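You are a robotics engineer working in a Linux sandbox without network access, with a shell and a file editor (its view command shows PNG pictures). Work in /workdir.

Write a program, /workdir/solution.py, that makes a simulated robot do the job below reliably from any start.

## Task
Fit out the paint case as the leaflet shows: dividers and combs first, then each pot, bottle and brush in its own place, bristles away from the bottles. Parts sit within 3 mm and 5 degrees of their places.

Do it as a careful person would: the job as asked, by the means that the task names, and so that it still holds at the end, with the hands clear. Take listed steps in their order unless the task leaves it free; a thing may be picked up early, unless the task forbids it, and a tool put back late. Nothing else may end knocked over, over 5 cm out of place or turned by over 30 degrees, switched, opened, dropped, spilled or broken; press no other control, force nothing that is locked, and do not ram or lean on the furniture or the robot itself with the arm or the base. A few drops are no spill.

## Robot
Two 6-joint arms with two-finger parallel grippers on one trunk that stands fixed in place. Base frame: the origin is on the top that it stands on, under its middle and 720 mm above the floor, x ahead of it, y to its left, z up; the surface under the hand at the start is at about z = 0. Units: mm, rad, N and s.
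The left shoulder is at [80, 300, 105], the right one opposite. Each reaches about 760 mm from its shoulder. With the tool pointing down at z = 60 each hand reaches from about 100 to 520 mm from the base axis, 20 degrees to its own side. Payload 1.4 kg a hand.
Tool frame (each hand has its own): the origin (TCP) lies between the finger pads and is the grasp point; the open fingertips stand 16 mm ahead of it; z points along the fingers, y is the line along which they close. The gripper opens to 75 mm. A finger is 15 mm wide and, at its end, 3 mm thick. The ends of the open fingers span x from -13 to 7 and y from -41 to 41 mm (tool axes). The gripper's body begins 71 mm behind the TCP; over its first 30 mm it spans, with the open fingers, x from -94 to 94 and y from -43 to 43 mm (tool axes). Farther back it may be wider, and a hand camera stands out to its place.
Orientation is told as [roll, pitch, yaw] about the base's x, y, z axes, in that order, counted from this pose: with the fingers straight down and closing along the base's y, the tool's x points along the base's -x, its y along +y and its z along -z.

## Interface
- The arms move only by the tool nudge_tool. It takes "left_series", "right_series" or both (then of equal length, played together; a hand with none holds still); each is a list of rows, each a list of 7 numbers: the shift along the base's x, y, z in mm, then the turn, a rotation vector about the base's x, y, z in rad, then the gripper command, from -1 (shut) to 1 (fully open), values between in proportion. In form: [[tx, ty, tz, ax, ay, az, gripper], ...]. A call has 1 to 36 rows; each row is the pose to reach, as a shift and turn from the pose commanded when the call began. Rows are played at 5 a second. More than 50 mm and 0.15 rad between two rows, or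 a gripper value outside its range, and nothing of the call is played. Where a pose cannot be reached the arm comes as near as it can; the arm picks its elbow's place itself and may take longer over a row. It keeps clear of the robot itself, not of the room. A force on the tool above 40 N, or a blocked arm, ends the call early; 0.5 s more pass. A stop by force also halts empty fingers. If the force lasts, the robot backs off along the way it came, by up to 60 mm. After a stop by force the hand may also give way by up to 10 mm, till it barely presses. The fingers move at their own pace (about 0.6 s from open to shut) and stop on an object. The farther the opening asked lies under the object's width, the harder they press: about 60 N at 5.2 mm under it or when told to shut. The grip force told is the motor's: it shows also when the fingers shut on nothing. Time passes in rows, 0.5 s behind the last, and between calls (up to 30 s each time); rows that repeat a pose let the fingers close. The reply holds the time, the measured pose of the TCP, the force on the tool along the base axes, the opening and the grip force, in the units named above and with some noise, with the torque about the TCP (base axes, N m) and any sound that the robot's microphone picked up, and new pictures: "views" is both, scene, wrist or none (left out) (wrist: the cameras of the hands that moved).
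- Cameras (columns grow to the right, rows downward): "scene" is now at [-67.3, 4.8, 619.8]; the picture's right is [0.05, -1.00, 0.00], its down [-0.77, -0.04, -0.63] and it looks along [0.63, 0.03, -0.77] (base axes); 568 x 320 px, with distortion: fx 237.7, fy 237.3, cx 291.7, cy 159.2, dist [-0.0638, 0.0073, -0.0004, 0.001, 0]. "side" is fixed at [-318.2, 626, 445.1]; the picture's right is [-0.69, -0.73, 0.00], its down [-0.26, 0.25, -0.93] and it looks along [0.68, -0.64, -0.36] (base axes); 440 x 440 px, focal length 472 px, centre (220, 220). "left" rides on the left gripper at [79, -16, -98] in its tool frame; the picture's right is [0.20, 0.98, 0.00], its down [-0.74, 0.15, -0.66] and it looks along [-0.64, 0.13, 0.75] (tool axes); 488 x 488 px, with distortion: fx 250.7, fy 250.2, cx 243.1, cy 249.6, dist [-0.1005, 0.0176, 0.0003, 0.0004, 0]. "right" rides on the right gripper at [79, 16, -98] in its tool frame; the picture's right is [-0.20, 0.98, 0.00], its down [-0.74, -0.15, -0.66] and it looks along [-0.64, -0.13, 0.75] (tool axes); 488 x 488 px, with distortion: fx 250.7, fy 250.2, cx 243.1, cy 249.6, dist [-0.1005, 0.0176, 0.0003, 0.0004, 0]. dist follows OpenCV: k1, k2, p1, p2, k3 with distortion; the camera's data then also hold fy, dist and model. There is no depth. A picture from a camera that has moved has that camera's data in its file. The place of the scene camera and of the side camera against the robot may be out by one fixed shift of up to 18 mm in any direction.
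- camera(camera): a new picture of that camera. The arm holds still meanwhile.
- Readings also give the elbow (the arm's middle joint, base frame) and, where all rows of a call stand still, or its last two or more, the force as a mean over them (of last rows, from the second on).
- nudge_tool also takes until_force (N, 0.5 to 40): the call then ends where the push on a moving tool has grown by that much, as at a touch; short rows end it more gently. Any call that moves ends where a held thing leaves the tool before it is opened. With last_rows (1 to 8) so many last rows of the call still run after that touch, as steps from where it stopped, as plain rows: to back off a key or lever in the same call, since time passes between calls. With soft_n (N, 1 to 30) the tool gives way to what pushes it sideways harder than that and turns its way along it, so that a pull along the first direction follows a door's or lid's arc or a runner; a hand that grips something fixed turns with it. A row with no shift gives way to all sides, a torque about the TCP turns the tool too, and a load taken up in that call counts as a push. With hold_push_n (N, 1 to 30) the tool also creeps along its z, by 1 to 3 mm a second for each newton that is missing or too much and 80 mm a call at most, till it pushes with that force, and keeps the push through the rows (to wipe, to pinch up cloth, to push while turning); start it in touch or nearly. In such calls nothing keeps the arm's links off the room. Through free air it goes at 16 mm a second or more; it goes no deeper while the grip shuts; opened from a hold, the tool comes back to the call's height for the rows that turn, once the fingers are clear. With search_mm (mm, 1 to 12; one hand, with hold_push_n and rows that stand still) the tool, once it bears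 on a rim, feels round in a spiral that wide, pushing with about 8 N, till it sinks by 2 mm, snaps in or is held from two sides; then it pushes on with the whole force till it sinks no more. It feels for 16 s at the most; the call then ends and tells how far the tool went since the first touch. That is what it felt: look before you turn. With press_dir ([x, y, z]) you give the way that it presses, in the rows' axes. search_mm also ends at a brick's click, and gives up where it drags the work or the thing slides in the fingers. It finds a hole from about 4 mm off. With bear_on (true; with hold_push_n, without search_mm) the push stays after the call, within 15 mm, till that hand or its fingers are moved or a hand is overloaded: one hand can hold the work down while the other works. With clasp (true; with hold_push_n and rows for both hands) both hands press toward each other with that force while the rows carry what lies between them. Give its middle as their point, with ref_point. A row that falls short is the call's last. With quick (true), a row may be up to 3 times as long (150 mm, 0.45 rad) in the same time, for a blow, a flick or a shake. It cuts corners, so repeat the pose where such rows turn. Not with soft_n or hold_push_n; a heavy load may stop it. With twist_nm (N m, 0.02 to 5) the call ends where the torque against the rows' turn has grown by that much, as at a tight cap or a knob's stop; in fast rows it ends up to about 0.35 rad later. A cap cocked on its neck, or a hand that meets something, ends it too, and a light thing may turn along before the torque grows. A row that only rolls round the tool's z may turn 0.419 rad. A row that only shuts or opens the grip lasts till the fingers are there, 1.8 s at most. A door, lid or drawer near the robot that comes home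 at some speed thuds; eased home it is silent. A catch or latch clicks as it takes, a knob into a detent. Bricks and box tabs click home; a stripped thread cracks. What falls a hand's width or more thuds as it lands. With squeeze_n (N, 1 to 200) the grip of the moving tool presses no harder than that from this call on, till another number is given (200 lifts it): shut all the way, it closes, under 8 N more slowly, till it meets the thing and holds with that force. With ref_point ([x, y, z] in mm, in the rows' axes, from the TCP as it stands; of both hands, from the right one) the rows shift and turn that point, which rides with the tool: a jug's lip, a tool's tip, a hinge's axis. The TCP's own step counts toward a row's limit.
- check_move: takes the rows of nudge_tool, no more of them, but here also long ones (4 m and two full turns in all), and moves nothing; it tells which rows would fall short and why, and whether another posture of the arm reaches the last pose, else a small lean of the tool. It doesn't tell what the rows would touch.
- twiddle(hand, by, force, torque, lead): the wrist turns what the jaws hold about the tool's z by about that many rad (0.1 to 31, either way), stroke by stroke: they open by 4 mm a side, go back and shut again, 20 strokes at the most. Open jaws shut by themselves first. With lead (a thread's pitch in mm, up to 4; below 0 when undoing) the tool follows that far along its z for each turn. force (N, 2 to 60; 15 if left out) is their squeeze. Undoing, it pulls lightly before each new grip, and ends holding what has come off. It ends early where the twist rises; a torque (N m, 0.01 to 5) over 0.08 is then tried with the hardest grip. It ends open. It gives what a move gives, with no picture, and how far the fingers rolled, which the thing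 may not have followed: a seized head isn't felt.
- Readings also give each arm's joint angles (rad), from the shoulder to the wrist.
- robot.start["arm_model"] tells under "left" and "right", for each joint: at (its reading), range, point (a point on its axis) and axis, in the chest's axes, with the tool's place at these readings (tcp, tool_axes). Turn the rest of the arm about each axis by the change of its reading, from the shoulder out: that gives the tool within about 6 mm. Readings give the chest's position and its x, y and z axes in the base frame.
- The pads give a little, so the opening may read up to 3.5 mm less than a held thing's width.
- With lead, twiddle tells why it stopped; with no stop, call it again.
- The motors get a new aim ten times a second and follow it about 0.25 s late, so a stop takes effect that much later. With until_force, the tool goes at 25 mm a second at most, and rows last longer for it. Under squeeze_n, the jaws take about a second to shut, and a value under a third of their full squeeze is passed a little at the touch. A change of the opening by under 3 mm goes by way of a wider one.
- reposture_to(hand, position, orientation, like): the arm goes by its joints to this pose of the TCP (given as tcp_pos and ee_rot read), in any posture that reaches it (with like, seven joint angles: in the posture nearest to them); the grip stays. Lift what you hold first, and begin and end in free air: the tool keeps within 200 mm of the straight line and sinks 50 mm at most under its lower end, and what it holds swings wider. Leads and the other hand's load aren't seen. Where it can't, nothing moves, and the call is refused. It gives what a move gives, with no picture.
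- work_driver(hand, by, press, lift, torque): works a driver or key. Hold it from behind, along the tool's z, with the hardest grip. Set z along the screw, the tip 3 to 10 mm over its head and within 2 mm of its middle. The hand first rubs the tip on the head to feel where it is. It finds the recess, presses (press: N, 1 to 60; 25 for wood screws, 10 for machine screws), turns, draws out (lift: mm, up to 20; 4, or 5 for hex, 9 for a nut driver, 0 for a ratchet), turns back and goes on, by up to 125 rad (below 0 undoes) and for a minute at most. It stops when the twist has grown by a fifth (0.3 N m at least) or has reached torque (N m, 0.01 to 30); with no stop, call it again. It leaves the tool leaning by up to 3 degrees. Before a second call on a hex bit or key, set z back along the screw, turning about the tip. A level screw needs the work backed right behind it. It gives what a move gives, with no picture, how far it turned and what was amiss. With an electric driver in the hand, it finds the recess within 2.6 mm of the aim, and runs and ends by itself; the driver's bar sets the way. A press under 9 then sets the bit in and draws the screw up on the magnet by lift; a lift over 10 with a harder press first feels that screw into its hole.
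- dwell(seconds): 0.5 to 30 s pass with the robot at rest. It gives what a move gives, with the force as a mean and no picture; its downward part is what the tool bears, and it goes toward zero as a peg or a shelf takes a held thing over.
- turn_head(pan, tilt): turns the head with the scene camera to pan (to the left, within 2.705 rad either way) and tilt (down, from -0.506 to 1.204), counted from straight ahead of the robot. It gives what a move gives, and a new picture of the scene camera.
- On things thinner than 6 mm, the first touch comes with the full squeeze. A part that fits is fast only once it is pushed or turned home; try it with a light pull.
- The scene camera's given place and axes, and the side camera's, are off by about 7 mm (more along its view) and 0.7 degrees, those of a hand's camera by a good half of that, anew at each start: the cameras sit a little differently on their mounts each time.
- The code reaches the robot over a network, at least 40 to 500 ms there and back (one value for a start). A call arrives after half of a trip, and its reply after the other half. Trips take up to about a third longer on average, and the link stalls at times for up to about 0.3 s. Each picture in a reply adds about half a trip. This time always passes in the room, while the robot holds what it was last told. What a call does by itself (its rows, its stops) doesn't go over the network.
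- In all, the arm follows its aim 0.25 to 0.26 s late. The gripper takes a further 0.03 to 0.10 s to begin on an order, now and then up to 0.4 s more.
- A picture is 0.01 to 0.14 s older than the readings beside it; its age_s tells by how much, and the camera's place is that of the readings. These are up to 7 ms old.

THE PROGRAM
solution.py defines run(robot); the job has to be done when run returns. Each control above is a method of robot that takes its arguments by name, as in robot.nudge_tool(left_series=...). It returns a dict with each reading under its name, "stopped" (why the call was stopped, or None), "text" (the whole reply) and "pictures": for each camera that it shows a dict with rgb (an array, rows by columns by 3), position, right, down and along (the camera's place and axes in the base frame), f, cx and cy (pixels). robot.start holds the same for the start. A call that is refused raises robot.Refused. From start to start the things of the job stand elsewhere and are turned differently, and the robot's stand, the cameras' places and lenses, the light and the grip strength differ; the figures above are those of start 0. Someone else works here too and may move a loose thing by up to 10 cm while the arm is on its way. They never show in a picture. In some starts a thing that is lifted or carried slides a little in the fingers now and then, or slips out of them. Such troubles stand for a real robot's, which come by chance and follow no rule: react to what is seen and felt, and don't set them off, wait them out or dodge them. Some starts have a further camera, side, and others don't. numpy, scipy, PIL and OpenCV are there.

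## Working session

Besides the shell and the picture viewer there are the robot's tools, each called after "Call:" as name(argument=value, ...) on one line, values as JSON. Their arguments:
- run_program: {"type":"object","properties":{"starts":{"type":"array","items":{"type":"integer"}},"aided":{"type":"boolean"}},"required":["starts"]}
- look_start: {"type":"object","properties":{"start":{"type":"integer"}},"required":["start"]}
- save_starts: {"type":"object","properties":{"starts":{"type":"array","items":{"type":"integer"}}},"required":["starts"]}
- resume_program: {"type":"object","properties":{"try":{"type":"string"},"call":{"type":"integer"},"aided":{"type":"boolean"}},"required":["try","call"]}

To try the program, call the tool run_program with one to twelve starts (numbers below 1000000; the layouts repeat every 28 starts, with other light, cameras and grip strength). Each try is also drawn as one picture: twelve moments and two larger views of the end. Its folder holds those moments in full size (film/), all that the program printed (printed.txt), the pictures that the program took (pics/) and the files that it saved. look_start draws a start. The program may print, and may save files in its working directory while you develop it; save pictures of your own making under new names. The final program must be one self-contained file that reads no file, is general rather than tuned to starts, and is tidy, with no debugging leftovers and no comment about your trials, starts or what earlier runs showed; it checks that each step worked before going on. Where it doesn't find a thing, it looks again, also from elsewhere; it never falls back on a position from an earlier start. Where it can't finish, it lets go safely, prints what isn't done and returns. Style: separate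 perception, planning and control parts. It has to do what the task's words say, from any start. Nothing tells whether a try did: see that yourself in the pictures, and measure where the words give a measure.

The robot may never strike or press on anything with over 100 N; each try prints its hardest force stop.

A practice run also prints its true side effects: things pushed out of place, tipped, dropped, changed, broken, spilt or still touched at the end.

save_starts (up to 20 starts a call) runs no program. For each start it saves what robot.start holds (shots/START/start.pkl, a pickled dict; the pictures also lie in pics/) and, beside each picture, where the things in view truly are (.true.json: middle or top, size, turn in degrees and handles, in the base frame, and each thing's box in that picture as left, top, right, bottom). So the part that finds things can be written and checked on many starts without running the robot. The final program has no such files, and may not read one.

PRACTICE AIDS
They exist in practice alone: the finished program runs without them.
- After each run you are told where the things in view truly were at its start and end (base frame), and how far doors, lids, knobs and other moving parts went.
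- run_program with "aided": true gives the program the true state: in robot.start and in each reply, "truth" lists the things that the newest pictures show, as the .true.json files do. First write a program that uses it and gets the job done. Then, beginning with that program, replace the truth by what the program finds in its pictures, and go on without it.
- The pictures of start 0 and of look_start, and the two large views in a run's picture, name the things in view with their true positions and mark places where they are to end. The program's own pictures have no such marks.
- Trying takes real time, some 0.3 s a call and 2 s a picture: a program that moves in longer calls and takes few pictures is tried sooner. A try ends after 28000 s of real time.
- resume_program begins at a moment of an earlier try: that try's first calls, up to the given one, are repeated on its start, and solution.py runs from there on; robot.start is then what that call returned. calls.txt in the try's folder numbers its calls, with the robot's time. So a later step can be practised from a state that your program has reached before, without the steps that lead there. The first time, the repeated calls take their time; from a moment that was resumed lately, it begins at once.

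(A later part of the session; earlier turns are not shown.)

```bash
cd /workdir && cat src/60*
```

```text
# =============================================================================
# Planning: room to move
# =============================================================================

AMPLE = 40.0
LINK_RADIUS, UPPER_ARM_RADIUS = 42.0, 35.0
FINGER_BULK = {side: shape.cloud(6) for side, shape in FINGERS.items()}
PALM_BULK = PALM.cloud(18)
TUCKED = np.array([0, 0.05, 1.55, 1.4, np.pi / 2, 0])
PARKED = np.array([-2.2, 0.5, 1.15, 1.4, np.pi / 2, 0])


class Room:
    """Tells how far an arm, with its load, keeps from everything else.

    The other arm is parked, unless its posture and opening are given.
    """

    def __init__(self, world, arm, opening, load=None, seat=None, without=(), other=(PARKED, FULL_OPENING)):
        self.arm = arm
        solids = [*world.solids([load, *without]), *world.bounds, (SHOULDER[arm.hand], SAME),
                  (SHOULDER_ROOM[arm.other.hand], SAME), *arm.other.solids(*other)]
        self.solids = [(shape, inverse(pose)) for shape, pose in solids]
        self.balls = np.array([(*apply(pose, shape.middle), shape.radius) for shape, pose in solids])
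        camera = CAMERA_MOUNT[arm.hand][:3, 3]
        bracket = np.linspace(camera + (3, 0, -3), (0, 0, -110), 4)
        plain = [points + side * opening / 2 * Y for side, points in FINGER_BULK.items()] + [PALM_BULK]
        self.sway = 0.0  # how far a long load's end may swing if it turns in the fingers
        if load:
            plain.append(apply(seat, load.bulk))
            self.sway = 0.16 * max(0.0, norm(plain[-1]).max() - 60)
        self.points = np.vstack([bracket, *plain])
        self.radii = np.r_[[20.0] * len(bracket), np.zeros(len(self.points) - len(bracket))]
        # A few hubs stand for the points around them, to rule most of them out quickly.
        self.hubs = np.unique(np.floor(self.points / 45), axis=0, return_index=True)[1]
        spans, self.hub_of = cKDTree(self.points[self.hubs]).query(self.points)
        self.spans = spans + self.radii

    def at(self, q):
        joints = chain(q, self.arm.hand)[1]
        links = np.vstack([np.linspace(joints[2], joints[3], 5), joints[4]])
        points = apply(self.arm.calibration.tool(q), self.points)
        hubs = np.vstack([points[self.hubs], links])
        above = np.minimum(points[:, 2], from_line(points, *joints[1:3]) - UPPER_ARM_RADIUS)
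        least = min(AMPLE + self.sway, (above - self.radii).min(), links[:, 2].min() - LINK_RADIUS)
        gaps = norm(self.balls[:, None, :3] - hubs).min(1) - self.balls[:, 3] - self.spans.max()
        for shape, back in itertools.compress(self.solids, gaps < least):
            distances = shape.distance(apply(back, hubs))
            if shape is not SHOULDER[self.arm.hand]:
                least = min(least, distances[-len(links):].min() - LINK_RADIUS)
            near = distances[self.hub_of] - self.spans < least
            if near.any():
                least = min(least, (shape.distance(apply(back, points[near])) - self.radii[near]).min())
        return least

    def along(self, postures):
        """The least room along postures, as far as the first that has none."""
        least = AMPLE
        for q in postures:
            least = min(least, self.at(q)) if least > 0 else least
        return least

    def from_body(self, q):
        """How far the hand keeps from the trunk, the shoulders and its own upper arm."""
        tool, joints = chain(q, self.arm.hand)
        points = apply(tool, self.points)
        gaps = [shape.distance(points) for shape in (TRUNK, *SHOULDER.values())]
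        gaps.append(from_line(points, *joints[1:3]) - UPPER_ARM_RADIUS)
        return (np.min(gaps, 0) - self.radii).min()


def steps_between(a, b, hand, shift, turn):
    """Postures from a (left out) to b, no farther apart at the tool than shift and turn."""
    poses = [forward(q, hand) for q in np.linspace(a, b, 7)]
    motions = np.array([difference(*pair) for pair in zip(poses, poses[1:])])
    turning = max(6 * norm(motions[:, 3:]).max(), np.abs(b - a).max())
    count = int(max(6 * norm(motions[:, :3]).max() / shift, turning / turn)) + 1
    return list(np.linspace(a, b, count + 1)[1:])


def stopovers(arm, start, goal):
    """Growing sets of postures by way of which an arm may get from one posture to another."""
    shoulder, ends = np.eye(6)[1], (start, goal)
    tucks = [np.r_[q[0], TUCKED[1:]] for q in ends]
    postures = [q - lift * shoulder for q in (*ends, *tucks) for lift in (0.12, 0.25, 0.4)]
    yield postures
    postures += [arm.calibration.joints(raised(arm.calibration.tool(q), up)) for q in ends for up in (40, 90, 150)]
    for _ in range(3):
        for share in RANDOM.uniform(-0.3, 1.3, 25).clip(0, 1):
            near = start + share * (goal - start) + RANDOM.normal(size=6) * (0.25, 0.2, 0.3, 0.25, 0.15, 0.5)
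            postures.append(near - 0.2 * shoulder)
        yield [q for q in postures if joint_margin(q) > 0.1]


def shortest_way(postures, clear):
    """The shortest chain of postures from the first to the second whose legs are all clear, or None."""
    lengths = norm((postures[:, None] - postures) * (2, 2, 2, 1, 1, 0.7)) + 0.05
    while True:
        way, onward = [0], dijkstra(lengths, indices=1, return_predecessors=True)[1]
        while way[-1] > 1 or way == [0]:
            way.append(onward[way[-1]])
        if way[-1] < 0:
            return None
        blocked = next(((a, b) for a, b in zip(way, way[1:]) if not clear(*map(tuple, postures[sorted((a, b))]))), None)
        if blocked is None:
            return postures[way]
        lengths[blocked] = lengths[blocked[::-1]] = np.inf


def plan_route(room, goal):
    """Postures that lead from where the arm is to the goal by a clear way, or else None.

    Near its ends the way may be as narrow as they are. Where there is no other, a narrower way will do.
    """
    arm, ends = room.arm, (room.arm.q, goal)
    at_ends = np.array([room.at(q) for q in ends])
    end_points = np.array([forward(q, arm.hand)[:3, 3] for q in ends])

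    @functools.cache
    def gaps(q):
        return room.at(np.array(q)), norm(end_points - forward(np.array(q), arm.hand)[:3, 3])

    def clear(q, extra, slack):
        gap, from_ends = gaps(q)
        return gap + slack >= min(25 + extra, (at_ends + (0.15 + extra / 70) * from_ends).min() - 2)

    @functools.cache
    def leg(a, b):
        steps = steps_between(np.array(a), np.array(b), arm.hand, 20, 0.08)
        return [tuple(q) for q in (*steps[::-4], *steps)]

    sets = [np.array([*ends, *others]) for others in stopovers(arm, *ends)]
    for size, *needs in ((0, room.sway, 0), (1, room.sway, 0), (2, room.sway / 2, 0), (2, 0, 0), (2, 0, 6), (3, 0, 12)):
        postures = sets[size][[clear(tuple(q), *needs) for q in sets[size]]]
        way = shortest_way(postures, lambda a, b: all(clear(q, *needs) for q in leg(a, b)))
        if way is not None:
            return list(way[1:])
    return None


# =============================================================================
# Planning: viewpoints, grips and stances
# =============================================================================

LEANS = (0.15, 0.0, 0.3, 0.45, 0.6, 0.75, 0.9, -0.2, -0.4)
LOOK_BACK = 60.0
HOVER = 30.0
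LIFT = 25.0
RELAY_COST = 3.0
HANDS_APART = 12.0
LEAST_GAP = 8.0
# A part goes from source to target: its place, a spot on the way (relay), or a pose in the air where the other hand
# takes it in the grip onward.
Transfer = collections.namedtuple("Transfer", "cost arm grip source target relay onward", defaults=[None])
NO_TRANSFER = Transfer(np.inf, None, None, None, None, False)


def cheapest(*transfers):
    return min(transfers, key=lambda transfer: transfer.cost)


def strain(q):
    """How awkward a posture is; infinite where it is out of reach."""
    margin = joint_margin(q)
    if margin < 0.06:
        return np.inf
    spare = (UPPER_ARM + FOREARM) * (1 - np.cos((q[2] - ELBOW_BEND) / 2))  # how much farther the arm could stretch
    if spare < 6:
        return np.inf
    return (10 * max(0.0, 0.3 - margin) ** 2 + (max(0.0, 40 - spare) / 25) ** 2
            + 0.1 * abs(q[5]) + 0.2 * abs(q[4] - np.pi / 2) + 2 * max(0.0, q[0] - 1.2))


def backed_off(tool, distance):
    return tool @ frame(-distance * Z)


def in_field(camera, points):
    local = apply(inverse(camera), points)
    return (np.abs(local[:, :2]) < 0.9 * local[:, 2:]).all(1)


def viewpoints(world, arm, points, count, distance):
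    """Differing postures, well clear of everything, in which the hand's camera sees the points from about so far."""
    room, mount = Room(world, arm, FULL_OPENING), arm.calibration.mount
    base, middle = arm.base * (1, 1, 0), points.mean(0)
    azimuth, span = np.arctan2(*(middle - base)[1::-1]), norm(middle - base)
    gripper, found = gripper_shape(FULL_OPENING), []
    for _ in range(900):
        radius = np.clip(span + RANDOM.uniform(-170, 30), 230, 520)
        position = base + radius * circle(1, azimuth + RANDOM.normal() * 0.2)[0] + RANDOM.uniform(125, 230) * Z
        tool = hand_pose(position, np.arctan2(*(middle - position)[1::-1]) + RANDOM.normal() * 0.5,
                         RANDOM.uniform(-0.1, 0.7), RANDOM.normal() * 0.2)
        q = arm.calibration.joints(tool)
        if joint_margin(q) > 0.12:
            seen = in_field(tool @ mount, points) & ~gripper.hides(mount[:3, 3], apply(inverse(tool), points), 3.0)
            found.append((seen.mean() * min(1.0, distance / norm(points - (tool @ mount)[:3, 3]).mean()), q))
    chosen = []
    while found and len(chosen) < count:
        merits = [merit * min([0.7] + [norm(q - other) for other in chosen]) for merit, q in found]
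        q = found.pop(int(np.argmax(merits)))[1]
        if room.at(q) > 30:
            chosen.append(q)
    return chosen


def grips_of(part):
    """The ways to grip a part: their costs, and the tool's pose in the part's frame."""
    return [(cost + 2 * (lean - LEANS[0]) ** 2, hand_pose(point, yaw, lean))
            for point, cost in part.grips.items() for yaw in (0, np.pi)[:2 - part.round] for lean in LEANS]


def righting_grips(part):
    """Ways to grip a fallen pot or bottle: from any side, or by its two ends."""
    grips = [(0.02 * abs(z - 36), backed_off(hand_pose((0, 0, z), 0, lean), 7))
             for z in (16, 26, 36, 44) for lean in np.linspace(-2.4, 2.4, 33)]
    lying = frame(part.shape.middle) @ inverse(LYING)
    ends = [(0.5, lying @ backed_off(hand_pose(0 * Z, yaw, 0), 9)) for yaw in (np.pi / 2, -np.pi / 2)]
    return grips + ends if part.shape.size[2] + part.gap < FULL_OPENING else grips


def grips_along(part, attitude, shares):
    """Ways to grip a flat part that rests in an attitude, at some shares of the way from its middle to its ends."""
    half, reach = abs(attitude[2, :3] @ part.shape.size) / 2, min(part.shape.size[0] / 2 - 6, 67.5)
    grips, resting = [], frame(part.shape.middle) @ inverse(attitude)
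    for share, yaw, lean in itertools.product(shares, (0, np.pi), LEANS):
        tips = (share * reach, 0, max(0.7 - half + 7 * abs(np.sin(lean)), half - 11))
        grips.append((2 * lean ** 2, resting @ backed_off(hand_pose(tips, yaw, lean), 15.5)))
    return grips


def meeting_poses(giver, grip, onward):
    """Poses in the air in which two hands can hold a part, each from its own side."""
    side = np.sign(giver.base[1])
    u, _, v = np.linalg.svd(np.outer((0, -side, -1), grip[:3, 2]) + np.outer((0, side, -1), onward[:3, 2]))
    turn = u @ np.diag([1, 1, np.linalg.det(u @ v)]) @ v
    return [frame(position, rot(RANDOM.normal(size=3) * 0.4) @ turn) @ frame(-onward[:3, 3])
            for position in RANDOM.uniform((200, -90, 150), (400, 90, 260), (80, 3))]


def narrowness(clear):
    return 0.04 * max(0.0, 8 - clear) ** 2 if clear >= 0.2 else np.inf


def best_stance(room, courses, grip, wanted=None):
    """The cost and the first pose of the best of a part's courses. It is gripped or let go at that pose.

    At the course's last pose, the hand's camera should see the points that are wanted.
    """
    arm, rated = room.arm, []
    for course in courses:
        tools = [pose @ grip for pose in course]
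        if tools[0][2, 2] < -0.3 and strain(arm.calibration.joints(tools[0])) < np.inf:
            postures = [arm.calibration.joints(tool) for tool in (backed_off(tools[0], LOOK_BACK), *tools)]
            cost = max(map(strain, postures))
            if cost < np.inf:
                for snag in arm.snags:
                    cost += max(0.0, 1.5 - 3 * norm(postures[:2] - snag).min())
                    cost += 0.7 * (norm(difference(arm.calibration.tool(snag), tools[0])[:3]) < 90)
                if wanted is not None:
                    cost += 4 * max(0.0, 0.5 - in_field(tools[-1] @ arm.calibration.mount, wanted).mean())
                rated.append((cost, course[0], postures))
    best = (np.inf, None)
    for cost, pose, postures in sorted(rated, key=lambda row: row[0]):
        if cost >= best[0]:
            break
        cost += narrowness(room.along([postures[1], postures[0], *postures[2:], *np.linspace(*postures[:2], 5)[2:4]]))
        if cost < best[0]:
            from_body = min(map(room.from_body, postures[:2]))
            cost += 0.03 * max(0.0, 54 - from_body)
            doubtful = from_body < 90 and (arm.snags or arm.other.snags)
            if cost < best[0] and (not doubtful or arm.admits(*postures[:2])):
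                best = cost, pose
    return best


def fittest(ways, stance, count=6):
    """The few best of the ways (cost, arm, grip) to take a stance, each with the stance's cost and pose."""
    rated = [(cost + own, arm, grip, pose) for cost, arm, grip in ways for own, pose in [stance(arm, grip)]]
    return sorted((way for way in rated if way[0] < np.inf), key=lambda way: way[0])[:count]


class MovePlanner:
    """Chooses the arm, the grip and the stances that bring a part to its place, or to a spot on the way."""

    def __init__(self, world, arms, part, pose=None, gap=None):
        """The part may be taken to have another pose, and the fingers to open by another gap, than is usual."""
        self.world, self.arms, self.part, case = world, arms, part, world.case.pose
        self.pose, self.gap = part.pose if pose is None else pose, gap or part.gap
        self.rooms = functools.cache(lambda arm, span: Room(world, arm, span + self.gap, without=[part]))
        self.ways = sorted(self.either_arm(grips_of(part)), key=lambda way: way[0])
        self.entries = {arm: [case @ [place, way_in(part, place, side_of(arm, case @ place))[0].poses[0], over(part, place)]
                              for place in turned(part, [part.place])] for arm in arms}
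        self.landmarks = apply(case, CASE.edge_points[::20])

    def either_arm(self, grips):
        return [(cost, arm, grip) for arm in self.arms for cost, grip in grips]

    def room(self, arm, grip):
        return self.rooms(arm, self.part.span(grip))

    def standing(self, arm, grip, pose=None):
        """The best stance at the part, where it is or in another pose."""
        poses = turned(self.part, [self.pose if pose is None else pose])
        return best_stance(self.room(arm, grip), [(own, raised(own, LIFT)) for own in poses], grip)

    def fitting(self, arm, grip):
        return best_stance(self.room(arm, grip), self.entries[arm], grip, self.landmarks)

    def direct(self):
        best = NO_TRANSFER
        for cost, arm, grip in self.ways:
            taking, source = self.standing(arm, grip) if cost < best.cost else (np.inf, None)
            if cost + taking < best.cost:
                leaving, target = self.fitting(arm, grip)
                if cost + taking + leaving < best.cost:
                    best = Transfer(cost + taking + leaving, arm, grip, source, target, False)
        return best

    def above_table(self, ways):
        """Those of the ways that suit the part as it stands on the table."""
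        def clear(arm, grip):
            room = self.room(arm, grip)
            return (apply(grip, room.points)[:, 2] - room.radii).min() + self.part.rest

        return [(cost, arm, grip) for cost, arm, grip in ways if clear(arm, grip) > 0.3 + 5 * self.part.round]

    def relay(self, ways, takers, attitude=SAME):
        """A transfer in one of the ways to a free spot, where the part rests in an attitude and the takers can grip it."""
        part, givers = self.part, fittest(ways, self.standing)
        if not givers or not takers:
            return NO_TRANSFER

        def rough(spot, cost, arm, grip, _):
            tools = [raised(spot @ turn @ grip, 50) for turn in part.symmetries[::1 + part.turns // 8]]
            return cost + min([np.inf] + [strain(arm.calibration.joints(tool)) for tool in tools if tool[2, 2] < -0.55])

        spots = sorted(free_spots(self.world, part, attitude),
                       key=lambda spot: sum(min(rough(spot, *way) for way in group) for group in (givers, takers)))
        best = NO_TRANSFER
        for count, spot in enumerate(spots[:30]):
            if count >= 6 and best.arm:
                break
            onward = min(cost + self.standing(arm, grip, spot)[0] for cost, arm, grip, _ in takers)
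            for cost, arm, grip, source in givers:
                leaving, target = self.standing(arm, grip, spot) if cost + onward < best.cost else (np.inf, None)
                if cost + leaving + onward < best.cost:
                    best = Transfer(cost + leaving + onward, arm, grip, source, target, True)
        return best

    def righting(self, takers):
        """A transfer that stands a fallen part up, or else lays it where that can be done."""
        ways = self.either_arm(righting_grips(self.part))
        upright = self.above_table(ways)
        standing_up = self.relay(upright, takers)
        slanted = [(*way, None) for way in upright if way[0] < 0.01 and way[2][2, 2] > -0.75]
        laying = NO_TRANSFER if standing_up.cost < RELAY_COST + 2 else self.relay(ways, slanted, LYING)
        return laying if laying.cost + 2 * RELAY_COST < standing_up.cost else standing_up

    def meeting(self, giver, grip, onward):
        """The cost and the pose of the best meeting in the air, at which the other hand takes the part."""
        part, taker, span = self.part, giver.other, self.part.span(grip)

        def postures(pose):
            return [arm.calibration.joints(backed_off(pose @ own, back))
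                    for arm, own in ((giver, grip), (taker, onward)) for back in (0, LOOK_BACK)]

        rated = sorted(((sum(map(strain, postures(pose))) / 2, pose) for pose in meeting_poses(giver, grip, onward)),
                       key=lambda row: row[0])
        for cost, pose in itertools.takewhile(lambda row: row[0] < np.inf, rated[:4]):
            giving, _, *taking = postures(pose)
            room = Room(self.world, giver, span, part, inverse(grip), other=(taking[1], part.width))
            if room.at(giving) > HANDS_APART:
                clear = Room(self.world, taker, part.width + part.gap, without=[part], other=(giving, span)).along(taking)
                if clear > HANDS_APART:
                    return cost + 0.05 * (AMPLE - clear), pose
        return np.inf, None

    def passing(self):
        """A transfer that lifts a fallen flat part near an end, and hands it to the other arm the right way up."""
        ways = [way for attitude in ROLLED[1:] for way in self.either_arm(grips_along(self.part, attitude, (-1, 1)))]
        givers, best = fittest(ways, self.standing, 10), NO_TRANSFER
        takers = [(cost + min(self.fitting(arm, grip)[0], RELAY_COST + 2), arm, grip) for cost, arm, grip in self.ways
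                  if any(arm is giver[1].other for giver in givers)]
        pairs = sorted(itertools.product(givers, takers), key=lambda pair: pair[0][0] + pair[1][0])
        for (cost, giver, grip, source), (own, taker, onward) in pairs:
            if taker is not giver and cost + own + 1.5 < best.cost and norm((grip - onward)[:3, 3]) > 30:
                meeting, pose = self.meeting(giver, grip, onward)
                if cost + own + meeting < best.cost:
                    best = Transfer(cost + own + meeting, giver, grip, source, pose, True, onward)
        return best

    def shifting(self, attitude):
        """A transfer that takes a cramped flat part wherever it can be gripped, and sets it down in the open."""
        ways = self.either_arm(grips_along(self.part, attitude, np.linspace(-1.3, 1.3, 9) if self.part.kind == "long"
                                           else np.linspace(-1, 1, 5)))
        takers = [(*way, None) for way in self.either_arm(grips_along(self.part, attitude, (-1, 1))) if way[0] < 0.05]
        return self.relay(ways, takers, attitude)

    def best(self):
        part, direct = self.part, self.direct()
        if direct.cost < RELAY_COST + 1:
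            return direct
        ways, fallen = self.above_table(self.ways), not part.holder and part.fallen(part.pose)
        takers = fittest(ways, self.fitting)
        relay = self.righting(takers) if part.round and part.fallen(part.pose) else self.relay(ways, takers)
        if part.flat and fallen and relay.cost > RELAY_COST:
            relay = cheapest(relay, self.passing())
        if part.flat and part.tumbled and cheapest(relay, direct) is NO_TRANSFER:
            relay = cheapest(*map(self.shifting, ROLLED))
        return relay if relay.cost + RELAY_COST < direct.cost else direct


def unrolled(part):
    """The pose of a flat part that leans, if it rested squarely on its face or its edge, as low as it is."""
    pose, quarter = part.pose, np.pi / 2
    roll = np.arctan2(pose[2, 1], pose[2, 2])
    square = pose @ twist(np.r_[0, 0, 0, (np.round(roll / quarter) * quarter - roll) * X], part.shape.middle)
    return raised(square, apply(pose, part.bulk)[:, 2].min() - apply(square, part.bulk)[:, 2].min())


def plan_transfer(world, arms, part):
    """The best transfer of a part, and the opening for it.

    Where there is none, the fingers open less, or they pinch a leaning part as if it didn't lean.
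    """
    options = [(part.pose, part.gap), (part.pose, LEAST_GAP)]
    if part.flat and part.tumbled:
        options += [(unrolled(part), gap) for gap in (24, part.gap, LEAST_GAP)]
    for pose, gap in options:
        transfer = MovePlanner(world, arms, part, pose, gap).best()
        if transfer.arm:
            return transfer, part.span(transfer.grip) + gap
    return NO_TRANSFER, None


def plan_setting_down(world, part):
    """A free spot on the table, near the hand, where the held part can be stood or else laid; or None."""
    planner, stances = MovePlanner(world, [part.holder], part), []
    for attitude in part.attitudes:
        for spot in sorted(free_spots(world, part, attitude), key=lambda spot: norm(difference(part.pose, spot)[:2])):
            stances.append(planner.standing(part.holder, part.grip, spot))
            if sum(cost < np.inf for cost, _ in stances) == 15:
                break
        if any(cost < np.inf for cost, _ in stances):
            return min(stances, key=lambda stance: stance[0])[1]
    return None


def free_spots(world, part, attitude, count=150):
    """Poses on the table in which the part would rest clear of all else: well clear, where there is room for that."""
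    solids = [(shape, inverse(pose)) for shape, pose in [*world.solids([part]), *world.bounds]]
    right, left = np.clip((-420, 560), *about(world.case.pose[1, 3], 2 * (WORKPLACE - 130)))
    spots = []
    for margin in (35, 15):
        for x, y, yaw in RANDOM.uniform((120, right, -np.pi), (500, left, np.pi), (10 * count * (len(spots) < 10), 3)):
            pose = part.resting(attitude, x, y, yaw)
            bulk = apply(pose, part.bulk[::max(1, len(part.bulk) // 40)])
            if len(spots) < count and right < bulk[:, 1].min() and bulk[:, 1].max() < left:
                if all(shape.distance(apply(back, bulk)).min() > margin for shape, back in solids):
                    spots.append(pose)
    return spots


def turned(thing, poses):
    return [pose @ symmetry for pose in poses for symmetry in thing.symmetries]


# =============================================================================
# Planning: the way into a place
# =============================================================================

# A step leads a part through poses in the case. It has worked once the part's point at mark is no more than
# slack too high. Until then it is begun anew, moved aside by each of the shifts.
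Step = collections.namedtuple("Step", "poses mark slack shifts")


def side_of(arm, pose):
    return 1 if arm.base[1] > pose[1, 3] else -1


def over(part, place):
    return raised(place, part.mouth - place[2, 3] + HOVER)


def way_in(part, place, side):
    """The steps that lead a part well into its place; the first is in free air.

    A tight part goes in tipped, so that one edge finds the slot and the slope draws the rest after it.
    It is tipped towards the arm, whose side of the place is given. A soft arm that bears on something
    drifts outward, so the outer corner leads.
    """
    axes = levelled(place, 0) if part.kind == "bottle" else planar(*place[:2, 3])
    corner = {"long": (-2.5, 139 * side, 0), "short": (33.5, 2.5 * side, 0), "comb": (48, 6 * side, 0),
              "bottle": (16, 0, 0)}.get(part.kind, (0, 0, 0))
    foot = raised(axes, place[2, 3])

    def about_corner(motion):
        return foot @ twist(np.array(motion, float), corner) @ inverse(foot)

    def at(height, x=0.0, y=0.0, tip_x=0.0, tip_y=0.0, yaw=0.0):
        """The corner so high above the mouth and so far aside; tips lower the +x end and the arm's side."""
        return about_corner((x, side * y, part.mouth + height - place[2, 3], -side * tip_y, tip_x, side * yaw)) @ place

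    def step(*poses, mark=corner, slack=3.0, shifts=()):
        return Step(poses, apply(inverse(place) @ foot, mark), slack, shifts)

    def either_way(*motions):
        return [about_corner(size * sign * np.array(motion)) for size in (2, 4) for motion in motions for sign in (1, -1)]

    along_x, along_y = (1, 0, 0, 0, 0, 0), (0, 1, 0, 0, 0, 0)
    if part.kind == "long":
        far = (-2.5, -139 * side, 0)
        inward = [about_corner((x, -side * y, 0, 0, 0, 0)) for x, y in ((0, 2), (2, 1), (-2, 1), (4, 3), (-4, 3))]
        return [step(at(3, 1.2, -2.2, -0.2, 0.045)),
                step(at(-6, 1.2, -2.2, -0.2, 0.045), slack=3.5, shifts=inward),
                step(at(-5, 0, 1.5, -0.16, 0.025), at(-5, 0, 1.5, -0.16, -0.01, 0.005), at(-8, 0, 1, -0.06, -0.01),
                     mark=far, slack=6, shifts=[about_corner((0, 2 * side, 0, 0, 0, 0)), *either_way((0, 0, 0, 0, 0, 0.004))]),
                step(at(-16), mark=far, slack=6)]
    if part.kind == "short":
        return [step(at(3, -2.2, -1.2, 0, 0.18)),
                step(at(-7.5, -2.2, -1.2, 0, 0.14), slack=4.2, shifts=either_way(along_y, along_x)),
                step(at(-10, -1), at(-14, 1.5), at(-24, 1), slack=4, shifts=either_way(along_x))]
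    if part.kind == "comb":
        return [step(at(3, -2.5, -1.2, 0.045, 0.12)),
                step(at(-6.5, -2.5, -1.2, 0.045, 0.12), slack=4, shifts=either_way(along_y, along_x)),
                step(at(-6.5, 2, 0, 0.045, 0.06), at(-8.5, 1.5), mark=(-48, 0, 0), slack=5,
                     shifts=either_way(along_x, (0, 0, 0, 0, 0, 0.01)))]
    if part.kind == "bottle":
        return [step(at(3, -1.5, 0, 0.1)),
                step(at(-3, -1.5, 0, 0.1), at(-11, 0.5, 0, 0.06), slack=5, shifts=either_way(along_x, along_y))]
    if part.kind == "pot":
        return [step(at(4)), step(at(-11), slack=5, shifts=either_way(along_y, along_x))]
    return [step(at(4)), step(at(-6), slack=5.5, shifts=either_way(along_x))]
```

```bash
cd /workdir && awk '$1>=660' runs/037_start51/log.txt | grep -v "locate\|checkpoint" | cut -c1-170 | head -150
```

```text
663   over [ 0.64 -0.67  1.1 ]
664   step 0 [0.77 0.95 1.61] slack 5.50 [-0.09  0.08  0.08]
665   home 3.48 [ 0.68  0.13  3.46 -0.19 -0.25  0.13]
670   measured black brush [ 0.43 -0.77  0.19 -0.02 -0.    0.05]
670 inspected black brush [ 0.43 -0.77  0.19 -0.02 -0.    0.05]
670 plan blue brush left 0.46 False 18.80 [-10.     0.     8.     0.24  -0.     3.13]
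675 at grip [ 0.75  0.18 -0.64 -0.18 -0.01 -0.03]
676 width 7.40 [ 0.65 -0.03 -0.64 -0.17 -0.01 -0.15]
682   over [-1.13 -0.48  0.42]
683   step 0 [-0.25 -0.26  2.02] slack 5.50 [-0.19 -0.2  -0.03]
684   home 2.66 [ 0.25 -0.45  2.64 -0.2  -0.32 -0.07]
689   measured blue brush [ 0.28 -0.77  0.14  0.05 -0.   -0.09]
689 inspected blue brush [ 0.28 -0.77  0.14  0.05 -0.   -0.09]
689 plan green brush right 1.45 False 18.80 [-10.    0.    8.    0.   -0.3   0. ]
700 at grip [ 1.14  0.69 -0.18  0.19  0.02 -0.12]
701 width 7.60 [ 0.63  0.1  -0.11 -0.01  0.06 -0.09]
706   over [-0.55  0.85  0.71]
707   step 0 [-0.61  2.55  3.27] slack 5.50 [0.49 0.07 0.43]
714   home 2.92 [-0.39  2.75  3.03  0.67  0.04  0.2 ]
719   measured green brush [ 0.25  2.26  0.13  0.14 -0.   -0.3 ]
722   measured green brush [ 0.19  2.07  0.08  0.12 -0.   -0.26]
725   measured green brush [ 0.27  2.32  0.1   0.14  0.   -0.36]
725 inspected green brush [ 0.25  2.26  0.1   0.14 -0.   -0.3 ]
725 TROUBLE green brush the green brush isn't in its place
729 plan green brush left 0.23 False 18.80 [-10.     0.     8.     0.24  -0.     3.13]
740 at grip [-0.77 -0.1   0.57  0.01  0.1   0.09]
741 width 7.70 [ 0.13  0.12  0.89 -0.   -0.02  0.11]
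746   over [ 0.74 -1.47 -0.77]
747   step 0 [ 0.22 -0.79  2.58] slack 5.50 [-0.13 -0.31 -0.04]
750   home 2.86 [ 0.15 -1.5   2.84 -0.12 -0.02  0.07]
755   measured green brush [ 0.03 -2.73  0.03  0.08 -0.   -0.3 ]
764   measured green brush [-0.07 -3.33  0.03  0.06 -0.   -0.26]
767   measured green brush [-0.25 -2.91 -0.06  0.06 -0.   -0.25]
767 inspected green brush [-0.07 -2.91  0.03  0.06 -0.   -0.26]
767 TROUBLE green brush the green brush isn't in its place
771 plan green brush right 0.29 False 18.80 [-10.     0.     8.     0.    -0.15   0.  ]
777 at grip [-0.95 -1.   -1.42 -0.14  0.18  0.03]
778 width 7.80 [-0.44 -0.61 -0.8  -0.03  0.07  0.07]
783   over [-0.41 -0.63 -0.33]
784   step 0 [0.22 1.45 3.47] slack 5.50 [ 0.41 -0.29  0.15]
791   home 3.33 [ 1.01  2.44  3.46  0.64 -0.35  0.26]
796   measured green brush [-0.8   1.04 -0.16  0.01 -0.   -0.03]
796 inspected green brush [-0.8   1.04 -0.16  0.01 -0.   -0.03]
796 plan red brush right 2.53 False 18.80 [-10.    0.    8.    0.   -0.3   0. ]
802 at grip [ 1.   -0.22 -1.62 -0.31 -0.32 -0.21]
803 width 7.40 [ 0.9  -0.22 -1.52 -0.31 -0.31 -0.21]
810   over [-0.29 -0.04 -0.71]
811   step 0 [-0.4   1.79  3.6 ] slack 5.50 [0.56 0.04 0.08]
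818   home 3.35 [ 0.26  2.69  3.47  0.72 -0.24  0.02]
823   measured red brush [ 0.94  1.76 -0.17 -0.03 -0.   -0.16]
826   measured red brush [ 1.01  3.7  -0.1   0.03  0.    0.03]
830   measured red brush [-3.69  2.18  0.7  -0.   -0.   -0.04]
830 inspected red brush [ 0.94  2.18 -0.1  -0.   -0.   -0.04]
830 TROUBLE red brush the red brush isn't in its place
834 plan red brush right 3.63 False 18.80 [-10.    0.    8.    0.   -0.3   0. ]
840 at grip [ 0.93  0.1  -1.95 -0.27  0.18 -0.15]
841 width 7.60 [-1.08 -0.19 -1.68 -0.34  0.7  -0.19]
847   over [-0.12 -2.01  0.54]
848   step 0 [-0.09 -1.01  2.86] slack 5.50 [ 0.36 -0.03 -0.04]
855   home 3.18 [ 0.46  0.35  3.22  0.24 -0.13  0.04]
860   measured red brush [ 0.1  -0.17 -0.01 -0.02 -0.   -0.12]
860 inspected red brush [ 0.1  -0.17 -0.01 -0.02 -0.   -0.12]
864   measured red pot [-0.58  0.91  0.   -0.    0.    0.  ]
864   measured orange pot [ 0.93  1.1   0.02 -0.    0.    0.  ]
864   measured yellow pot [-0.33  0.04  0.01  0.   -0.01 -0.  ]
864   measured green pot [-0.46 -0.26 -0.01 -0.   -0.    0.  ]
864   measured blue pot [ 0.48 -0.22  0.01 -0.    0.   -0.  ]
864   measured purple pot [ 1.46 -1.14  0.04  0.01  0.    0.  ]
864   measured black brush [ 0.01  2.58  0.01  0.22 -0.   -0.44]
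864   measured blue brush [ 0.24  3.01  0.09  0.2  -0.   -0.41]
864   measured green brush [ 0.18  4.64  0.04 -0.01 -0.    0.05]
864   measured red brush [-0.31 -0.28  0.07 -0.02 -0.   -0.42]
867   measured red pot [-0.59  1.07 -0.01 -0.    0.   -0.  ]
867   measured orange pot [ 1.4   1.28  0.03 -0.01  0.    0.  ]
867   measured yellow pot [-1.34 -0.37 -0.08 -0.    0.   -0.  ]
867   measured green pot [-0.41 -0.9  -0.    0.   -0.   -0.  ]
867   measured blue pot [ 0.34 -0.65  0.02  0.   -0.   -0.  ]
867   measured purple pot [ 0.69 -0.99  0.03  0.    0.    0.  ]
867   measured black brush [-0.05  3.48  0.04  0.2  -0.   -0.44]
867   measured blue brush [-0.04  3.85  0.07  0.17 -0.   -0.38]
867   measured green brush [-0.12  5.59  0.03 -0.07 -0.    0.26]
867   measured red brush [-0.02  0.64  0.06 -0.01 -0.   -0.1 ]
870   measured black brush [-0.    3.54  0.07  0.24 -0.   -0.52]
873   measured black brush [-0.15  2.7   0.03  0.25 -0.   -0.56]
876   measured black brush [-0.04  3.59  0.01  0.26  0.   -0.61]
876 inspected black brush [-0.04  3.54  0.03  0.25 -0.   -0.56]
876 TROUBLE black brush the black brush isn't in its place
880 plan black brush right 0.78 False 18.80 [-10.     0.     8.     0.    -0.15   0.  ]
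886 at grip [-0.78  0.51 -0.49 -0.    0.05  0.12]
887 width 7.80 [-0.48  0.71 -0.48 -0.   -0.01  0.23]
892   over [ 0.75 -2.13 -1.36]
893   step 0 [ 0.26 -1.08  2.26] slack 5.50 [ 0.25 -0.04 -0.16]
894   home 2.73 [ 0.26 -0.99  2.78  0.31  0.13  0.03]
899   measured black brush [-0.19 -1.37 -0.05  0.07 -0.   -0.28]
899 inspected black brush [-0.19 -1.37 -0.05  0.07 -0.   -0.28]
903   measured blue brush [ 0.14  3.58  0.17  0.2  -0.   -0.45]
906   measured blue brush [ 0.07  3.76  0.11  0.21 -0.   -0.47]
909   measured blue brush [ 0.14  3.97  0.1   0.2  -0.   -0.44]
909 inspected blue brush [ 0.14  3.76  0.11  0.2  -0.   -0.45]
909 TROUBLE blue brush the blue brush isn't in its place
913 plan blue brush right 0.61 False 18.80 [-10.     0.     8.     0.    -0.15   0.  ]
919 at grip [-0.57 -1.48 -0.1  -0.15  0.17  0.14]
920 width 7.70 [-0.57 -1.18  0.1  -0.15  0.17  0.14]
925   over [-0.92 -1.31 -1.2 ]
926   step 0 [0.73 0.64 4.72] slack 5.50 [ 0.73 -0.41 -0.17]
933   home 4.46 [ 1.18  0.39  4.59  0.61 -0.65  0.1 ]
938   measured blue brush [-0.27 -1.21  0.02  0.02 -0.   -0.33]
938 inspected blue brush [-0.27 -1.21  0.02  0.02 -0.   -0.33]
941   measured green brush [ 0.39  5.27  0.06 -0.01 -0.    0.02]
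944   measured green brush [ 0.19  6.25  0.07 -0.04 -0.    0.14]
947   measured green brush [ 0.24  5.56  0.11 -0.03 -0.    0.14]
947 inspected green brush [ 0.24  5.56  0.07 -0.03 -0.    0.14]
947 TROUBLE green brush the green brush isn't in its place
951 plan green brush right 0.43 False 18.80 [-10.     0.     8.     0.    -0.15   0.  ]
956 at grip [-0.38 -0.9   0.36 -0.2   0.16  0.07]
957 width 7.50 [-0.38 -0.7   0.46 -0.2   0.16  0.07]
962   over [-0.22 -2.38 -1.07]
963   step 0 [ 0.58 -0.1   4.41] slack 5.50 [ 0.52 -0.39  0.17]
970   home 3.71 [ 0.89 -0.36  3.78  0.41 -0.39 -0.06]
975   measured green brush [-0.32 -1.76  0.02  0.01 -0.   -0.32]
979   measured green brush [-0.61 -0.82  0.06 -0.01  0.   -0.14]
979 inspected green brush [-0.46 -1.29  0.04  0.   -0.   -0.23]
```

```bash
cd /workdir && ls runs/037_start45/film; python -c "
from PIL import Image
import glob
for f in sorted(glob.glob('runs/037_start45/film/*'))[-3:]+['runs/037_start45/film.png']:
    try: print(f, Image.open(f).size)
    except Exception as e: print(f,e)
"; for s in 40 44 45 47; do echo == $s; grep "measured" runs/037_start$s/log.txt | tail -20 | cut -c1-60; done
```

```text
00_0s.png
01_88s.png
02_131s.png
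03_222s.png
04_318s.png
05_494s.png
06_705s.png
07_1030s.png
08_1164s.png
09_1433s.png
10_1671s.png
11_2048s.png
runs/037_start45/film/09_1433s.png (640, 400)
runs/037_start45/film/10_1671s.png (640, 400)
runs/037_start45/film/11_2048s.png (640, 400)
runs/037_start45/film.png (1280, 1000)
== 40
908   measured green pot [ 1.84 -1.13  0.04  0.   -0.    0. 
908   measured blue pot [ 0.08  0.75 -0.03  0.    0.   -0.  
908   measured purple pot [-0.3   0.35 -0.01  0.    0.    0.
908   measured black brush [-0.14 -1.64 -0.01 -0.03 -0.    0
908   measured blue brush [ 0.44 -1.11  0.15 -0.07 -0.    0.
908   measured green brush [ 0.15 -1.39  0.11 -0.03 -0.    0
908   measured red brush [-1.3  -1.54  0.23 -0.   -0.   -0.1
911   measured red pot [-0.79  1.77 -0.02 -0.   -0.   -0.  ]
911   measured orange pot [ 0.67  1.39 -0.02 -0.    0.    0.
911   measured yellow pot [ 0.79 -0.11 -0.01 -0.    0.   -0.
911   measured green pot [ 1.96 -1.43  0.05 -0.    0.    0. 
911   measured blue pot [-0.35  0.24 -0.01  0.    0.    0.  
911   measured purple pot [-0.51 -0.59 -0.01  0.    0.01  0.
911   measured black brush [-0.1  -1.01 -0.02 -0.03 -0.    0
911   measured blue brush [ 0.43 -0.48  0.15 -0.1  -0.    0.
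911   measured green brush [ 0.21 -1.2   0.12 -0.09 -0.    0
911   measured red brush [-0.47 -1.51  0.17 -0.   -0.    0.3
914   measured green pot [ 1.8  -0.79 -0.01  0.01  0.02  0. 
917   measured green pot [ 1.66 -1.08  0.02 -0.    0.01 -0. 
920   measured green pot [ 1.81 -1.04 -0.01  0.    0.01 -0. 
== 44
682   measured red pot [ 1.98  0.04  0.04  0.   -0.   -0.  ]
682   measured orange pot [-0.28 -0.25 -0.02 -0.    0.   -0.
682   measured yellow pot [-0.02 -1.01 -0.04  0.    0.01  0.
682   measured green pot [-0.02 -1.49  0.03 -0.   -0.01  0. 
682   measured blue pot [-1.04 -0.83 -0.01 -0.    0.   -0.  
682   measured purple pot [-1.25  0.37 -0.05  0.    0.   -0.
682   measured black brush [ 0.06  0.42  0.08 -0.06 -0.    0
682   measured blue brush [ 0.05 -0.54  0.07 -0.05 -0.    0.
682   measured green brush [-0.14  0.62  0.04 -0.13 -0.    0
682   measured red brush [-0.17  0.02  0.1  -0.01 -0.    0.1
685   measured red pot [ 1.41 -0.43 -0.01 -0.    0.01  0.  ]
685   measured orange pot [-0.42  0.16 -0.03 -0.01  0.    0.
685   measured yellow pot [ 0.6  -0.6  -0.02 -0.    0.01 -0.
685   measured green pot [-0.5  -1.21 -0.02  0.    0.    0. 
685   measured blue pot [-0.39 -0.26 -0.02  0.    0.    0.  
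685   measured purple pot [-0.4   0.15 -0.02  0.    0.   -0.
685   measured black brush [ 0.01 -0.05  0.04 -0.03 -0.    0
685   measured blue brush [ 0.1  -1.48  0.05 -0.01 -0.    0.
685   measured green brush [ 0.02  0.03  0.01 -0.07 -0.    0
685   measured red brush [ 0.21 -0.75 -0.05  0.   -0.    0.1
== 45
1165   measured red pot [ 1.12  0.99  0.04  0.    0.   -0.  
1165   measured orange pot [-0.58  1.77 -0.02 -0.   -0.   -0
1165   measured yellow pot [ 0.09  0.72 -0.06 -0.    0.   -0
1165   measured green pot [ 0.53  1.36  0.02 -0.    0.    0.
1165   measured blue pot [0.94 0.39 0.03 0.   0.   0.  ]
1165   measured purple pot [-0.65 -0.71 -0.01  0.    0.   -0
1165   measured black brush [ 0.29  1.69  0.11  0.02 -0.   -
1165   measured blue brush [-0.62  0.86 -0.01  0.02 -0.   -0
1165   measured green brush [-0.05  0.26 -0.01 -0.05 -0.    
1165   measured red brush [-0.98  0.54  0.2  -0.   -0.   -0.
1168   measured red pot [ 0.69  0.4   0.02 -0.    0.    0.  
1168   measured orange pot [-0.23  1.67  0.   -0.   -0.   -0
1168   measured yellow pot [ 0.42  0.91 -0.04 -0.    0.01  0
1168   measured green pot [ 0.59  1.22 -0.   -0.    0.   -0.
1168   measured blue pot [ 0.62  0.3   0.01  0.    0.   -0. 
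1168   measured purple pot [-0.89 -0.55 -0.01  0.    0.    0
1168   measured black brush [ 0.25  2.38  0.1   0.    0.   -
1168   measured blue brush [-0.88  1.83  0.02  0.   -0.   -0
1168   measured green brush [-0.34  1.2  -0.06 -0.11 -0.    
1168   measured red brush [-0.54  1.25  0.16  0.01 -0.    0.
== 47
805   measured red pot [ 0.2   0.26  0.01 -0.    0.   -0.  ]
805   measured orange pot [-0.53  0.59 -0.01 -0.    0.   -0.
805   measured yellow pot [-0.5   1.14 -0.04 -0.    0.    0.
805   measured green pot [ 0.84  0.47  0.01 -0.   -0.    0. 
805   measured blue pot [ 0.51  0.96  0.02 -0.   -0.    0.  
805   measured purple pot [ 1.19  1.05  0.02 -0.    0.    0.
805   measured black brush [-0.07 -0.54  0.05  0.08 -0.   -0
805   measured blue brush [-0.25 -0.59 -0.01  0.07 -0.   -0.
805   measured green brush [ 0.53 -0.87  0.14  0.09 -0.   -0
805   measured red brush [-4.93 -0.02  0.92 -0.01 -0.   -0.2
808   measured red pot [ 0.06  0.34 -0.01  0.   -0.    0.  ]
808   measured orange pot [-0.52  0.5  -0.01 -0.    0.   -0.
808   measured yellow pot [-0.53  0.92 -0.03 -0.   -0.   -0.
808   measured green pot [ 0.6   0.73  0.02  0.   -0.   -0. 
808   measured blue pot [ 0.27  1.07  0.01  0.    0.   -0.  
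808   measured black brush [-0.03 -0.57  0.04  0.1  -0.   -0
808   measured blue brush [-0.27 -1.01  0.    0.07 -0.   -0.
808   measured green brush [ 0.47 -1.03  0.16  0.08 -0.   -0
808   measured red brush [ 0.22 -1.32 -0.05 -0.04 -0.   -0.5
811   measured red brush [-0.33  1.02  0.07  0.01 -0.   -0.1
```

```bash
cd /workdir && python -c "
from PIL import Image
out=Image.new('RGB',(1920,1600))
for k,s in enumerate(range(40,52)):
    im=Image.open(f'runs/037_start{s}/film.png').crop((640,600,1280,1000))
    out.paste(im,((k%3)*640,(k//3)*400))
out.save('v/a.png')
"
```

```text
(no output)
```

View /workdir/v/a.png

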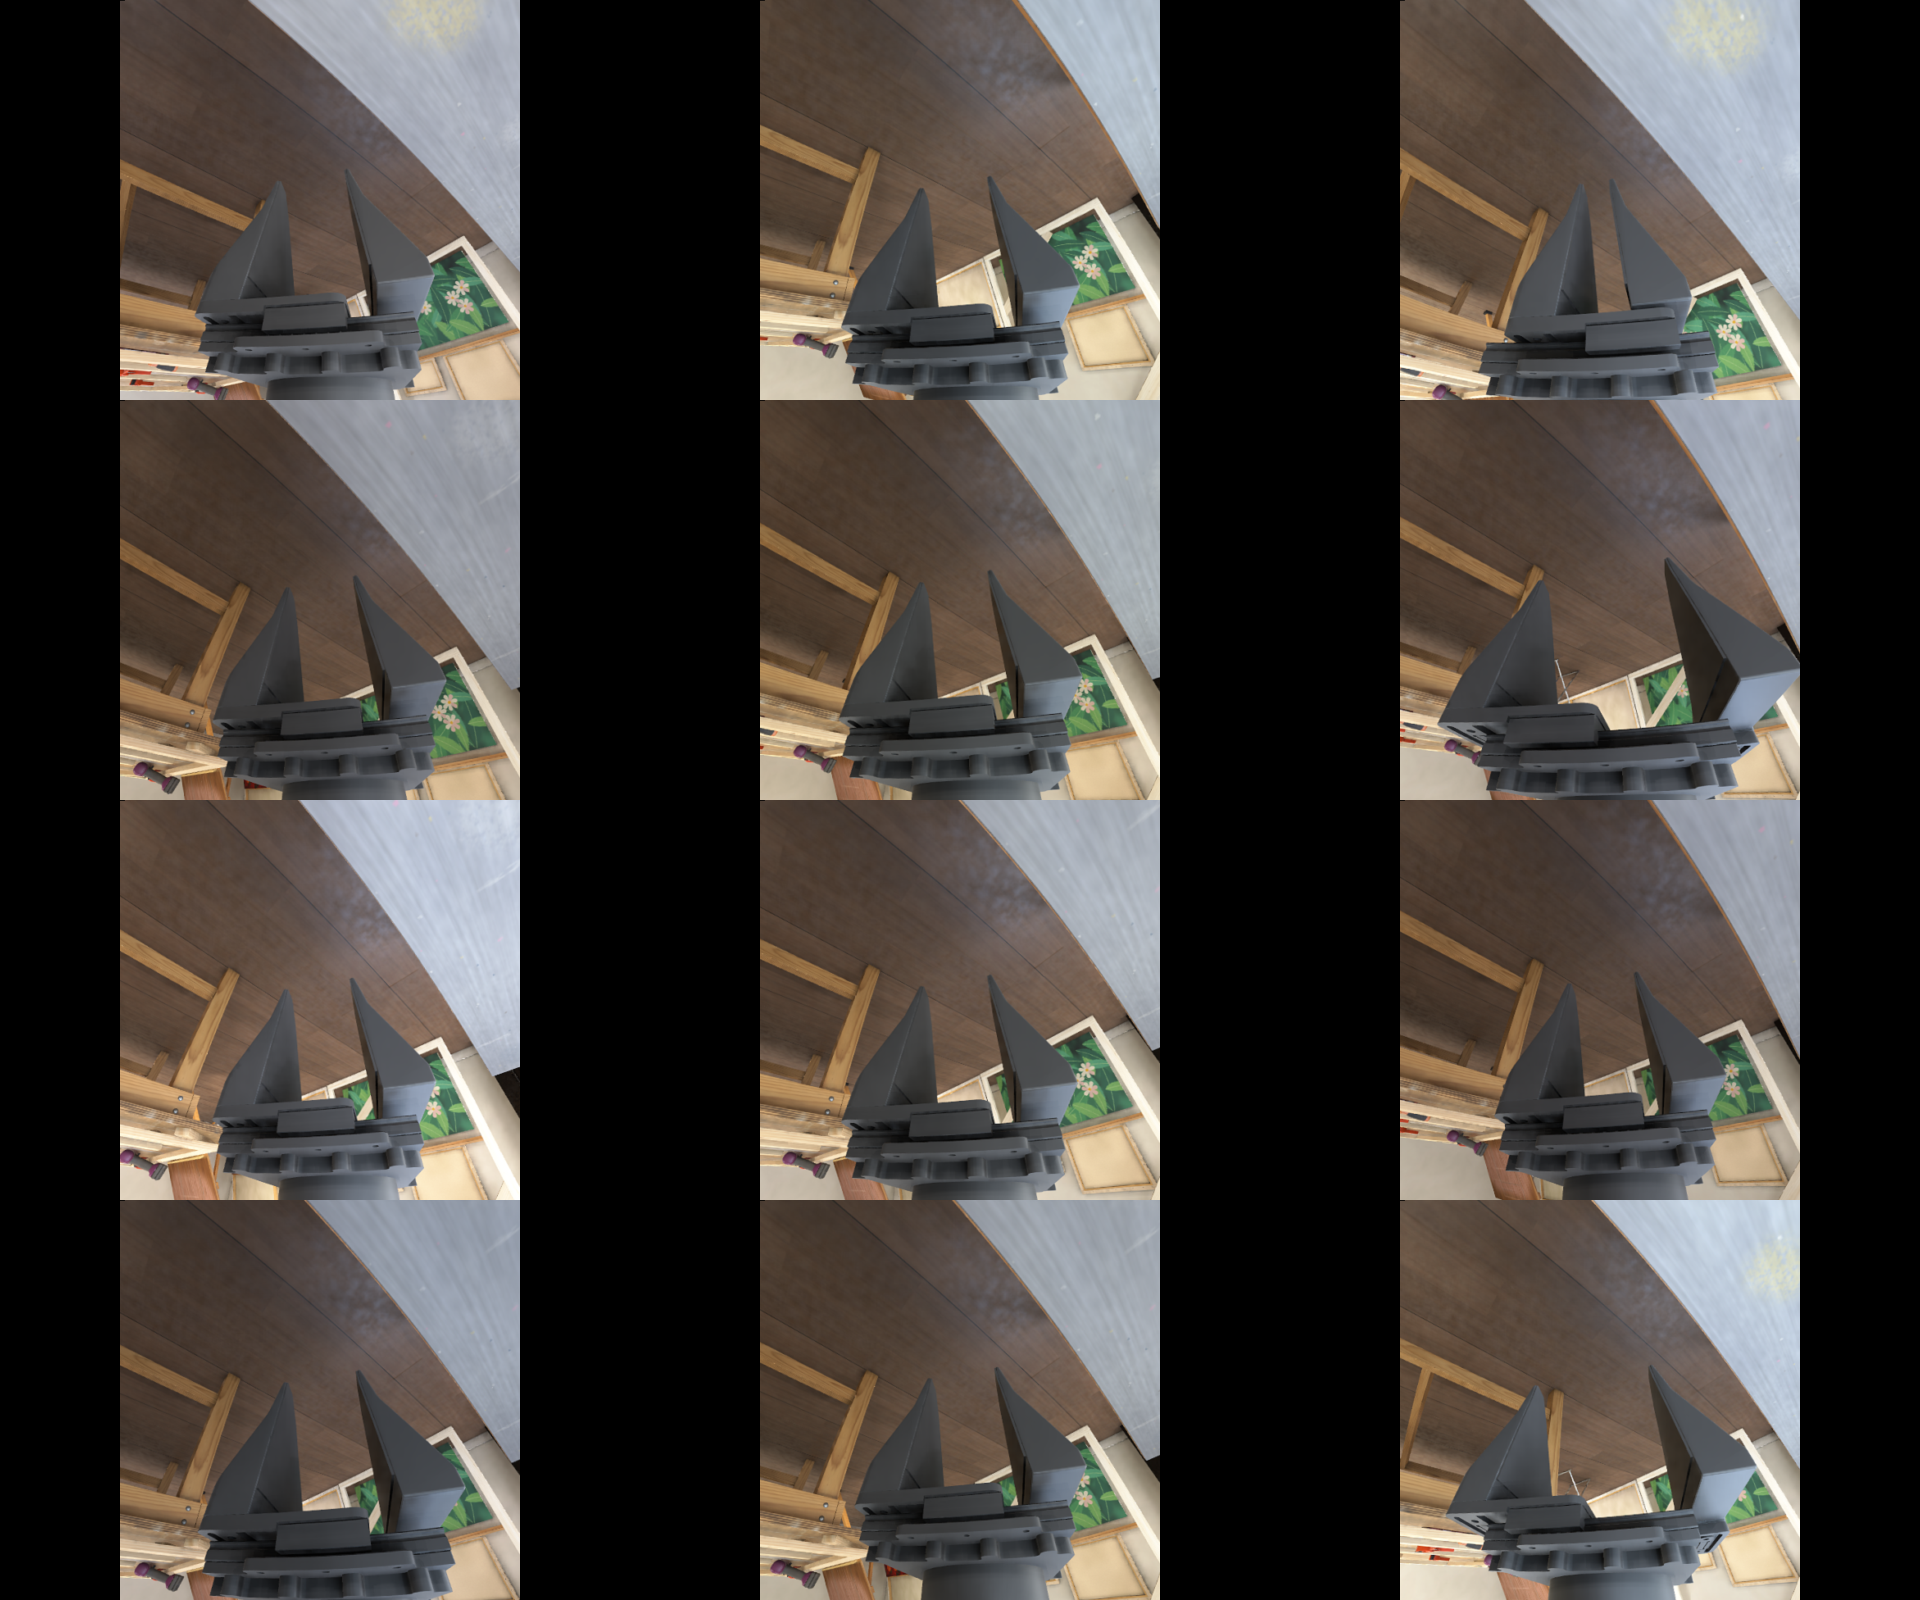

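```bash
cd /workdir && ls runs/037_start45/pics | tail -5; cat > dev/last.py <<'E'
# python dev/last.py run first last [back] : the last picture of each try
import sys,glob,re
from PIL import Image, ImageDraw
run=sys.argv[1]; back=int(sys.argv[2]) if len(sys.argv)>2 else 1
dirs=sorted(glob.glob(f'/workdir/runs/{run}_start*'),key=lambda d:int(d.split('start')[1]))
out=Image.new('RGB',(488*4,488*((len(dirs)+3)//4)))
for k,d in enumerate(dirs):
    fs=sorted(glob.glob(d+'/pics/*.png'),key=lambda f:int(f.split('/')[-1].split('_')[0]))
    im=Image.open(fs[-back]).convert('RGB'); ImageDraw.Draw(im).text((5,5),d[-11:]+' '+fs[-back].split('/')[-1],fill=(255,0,0))
    out.paste(im,((k%4)*488,(k//4)*488))
out.save('/workdir/v/a.png')
E
python dev/last.py 037
```

```text
862_left.png
954_left.json
954_left.png
965_left.json
965_left.png
```

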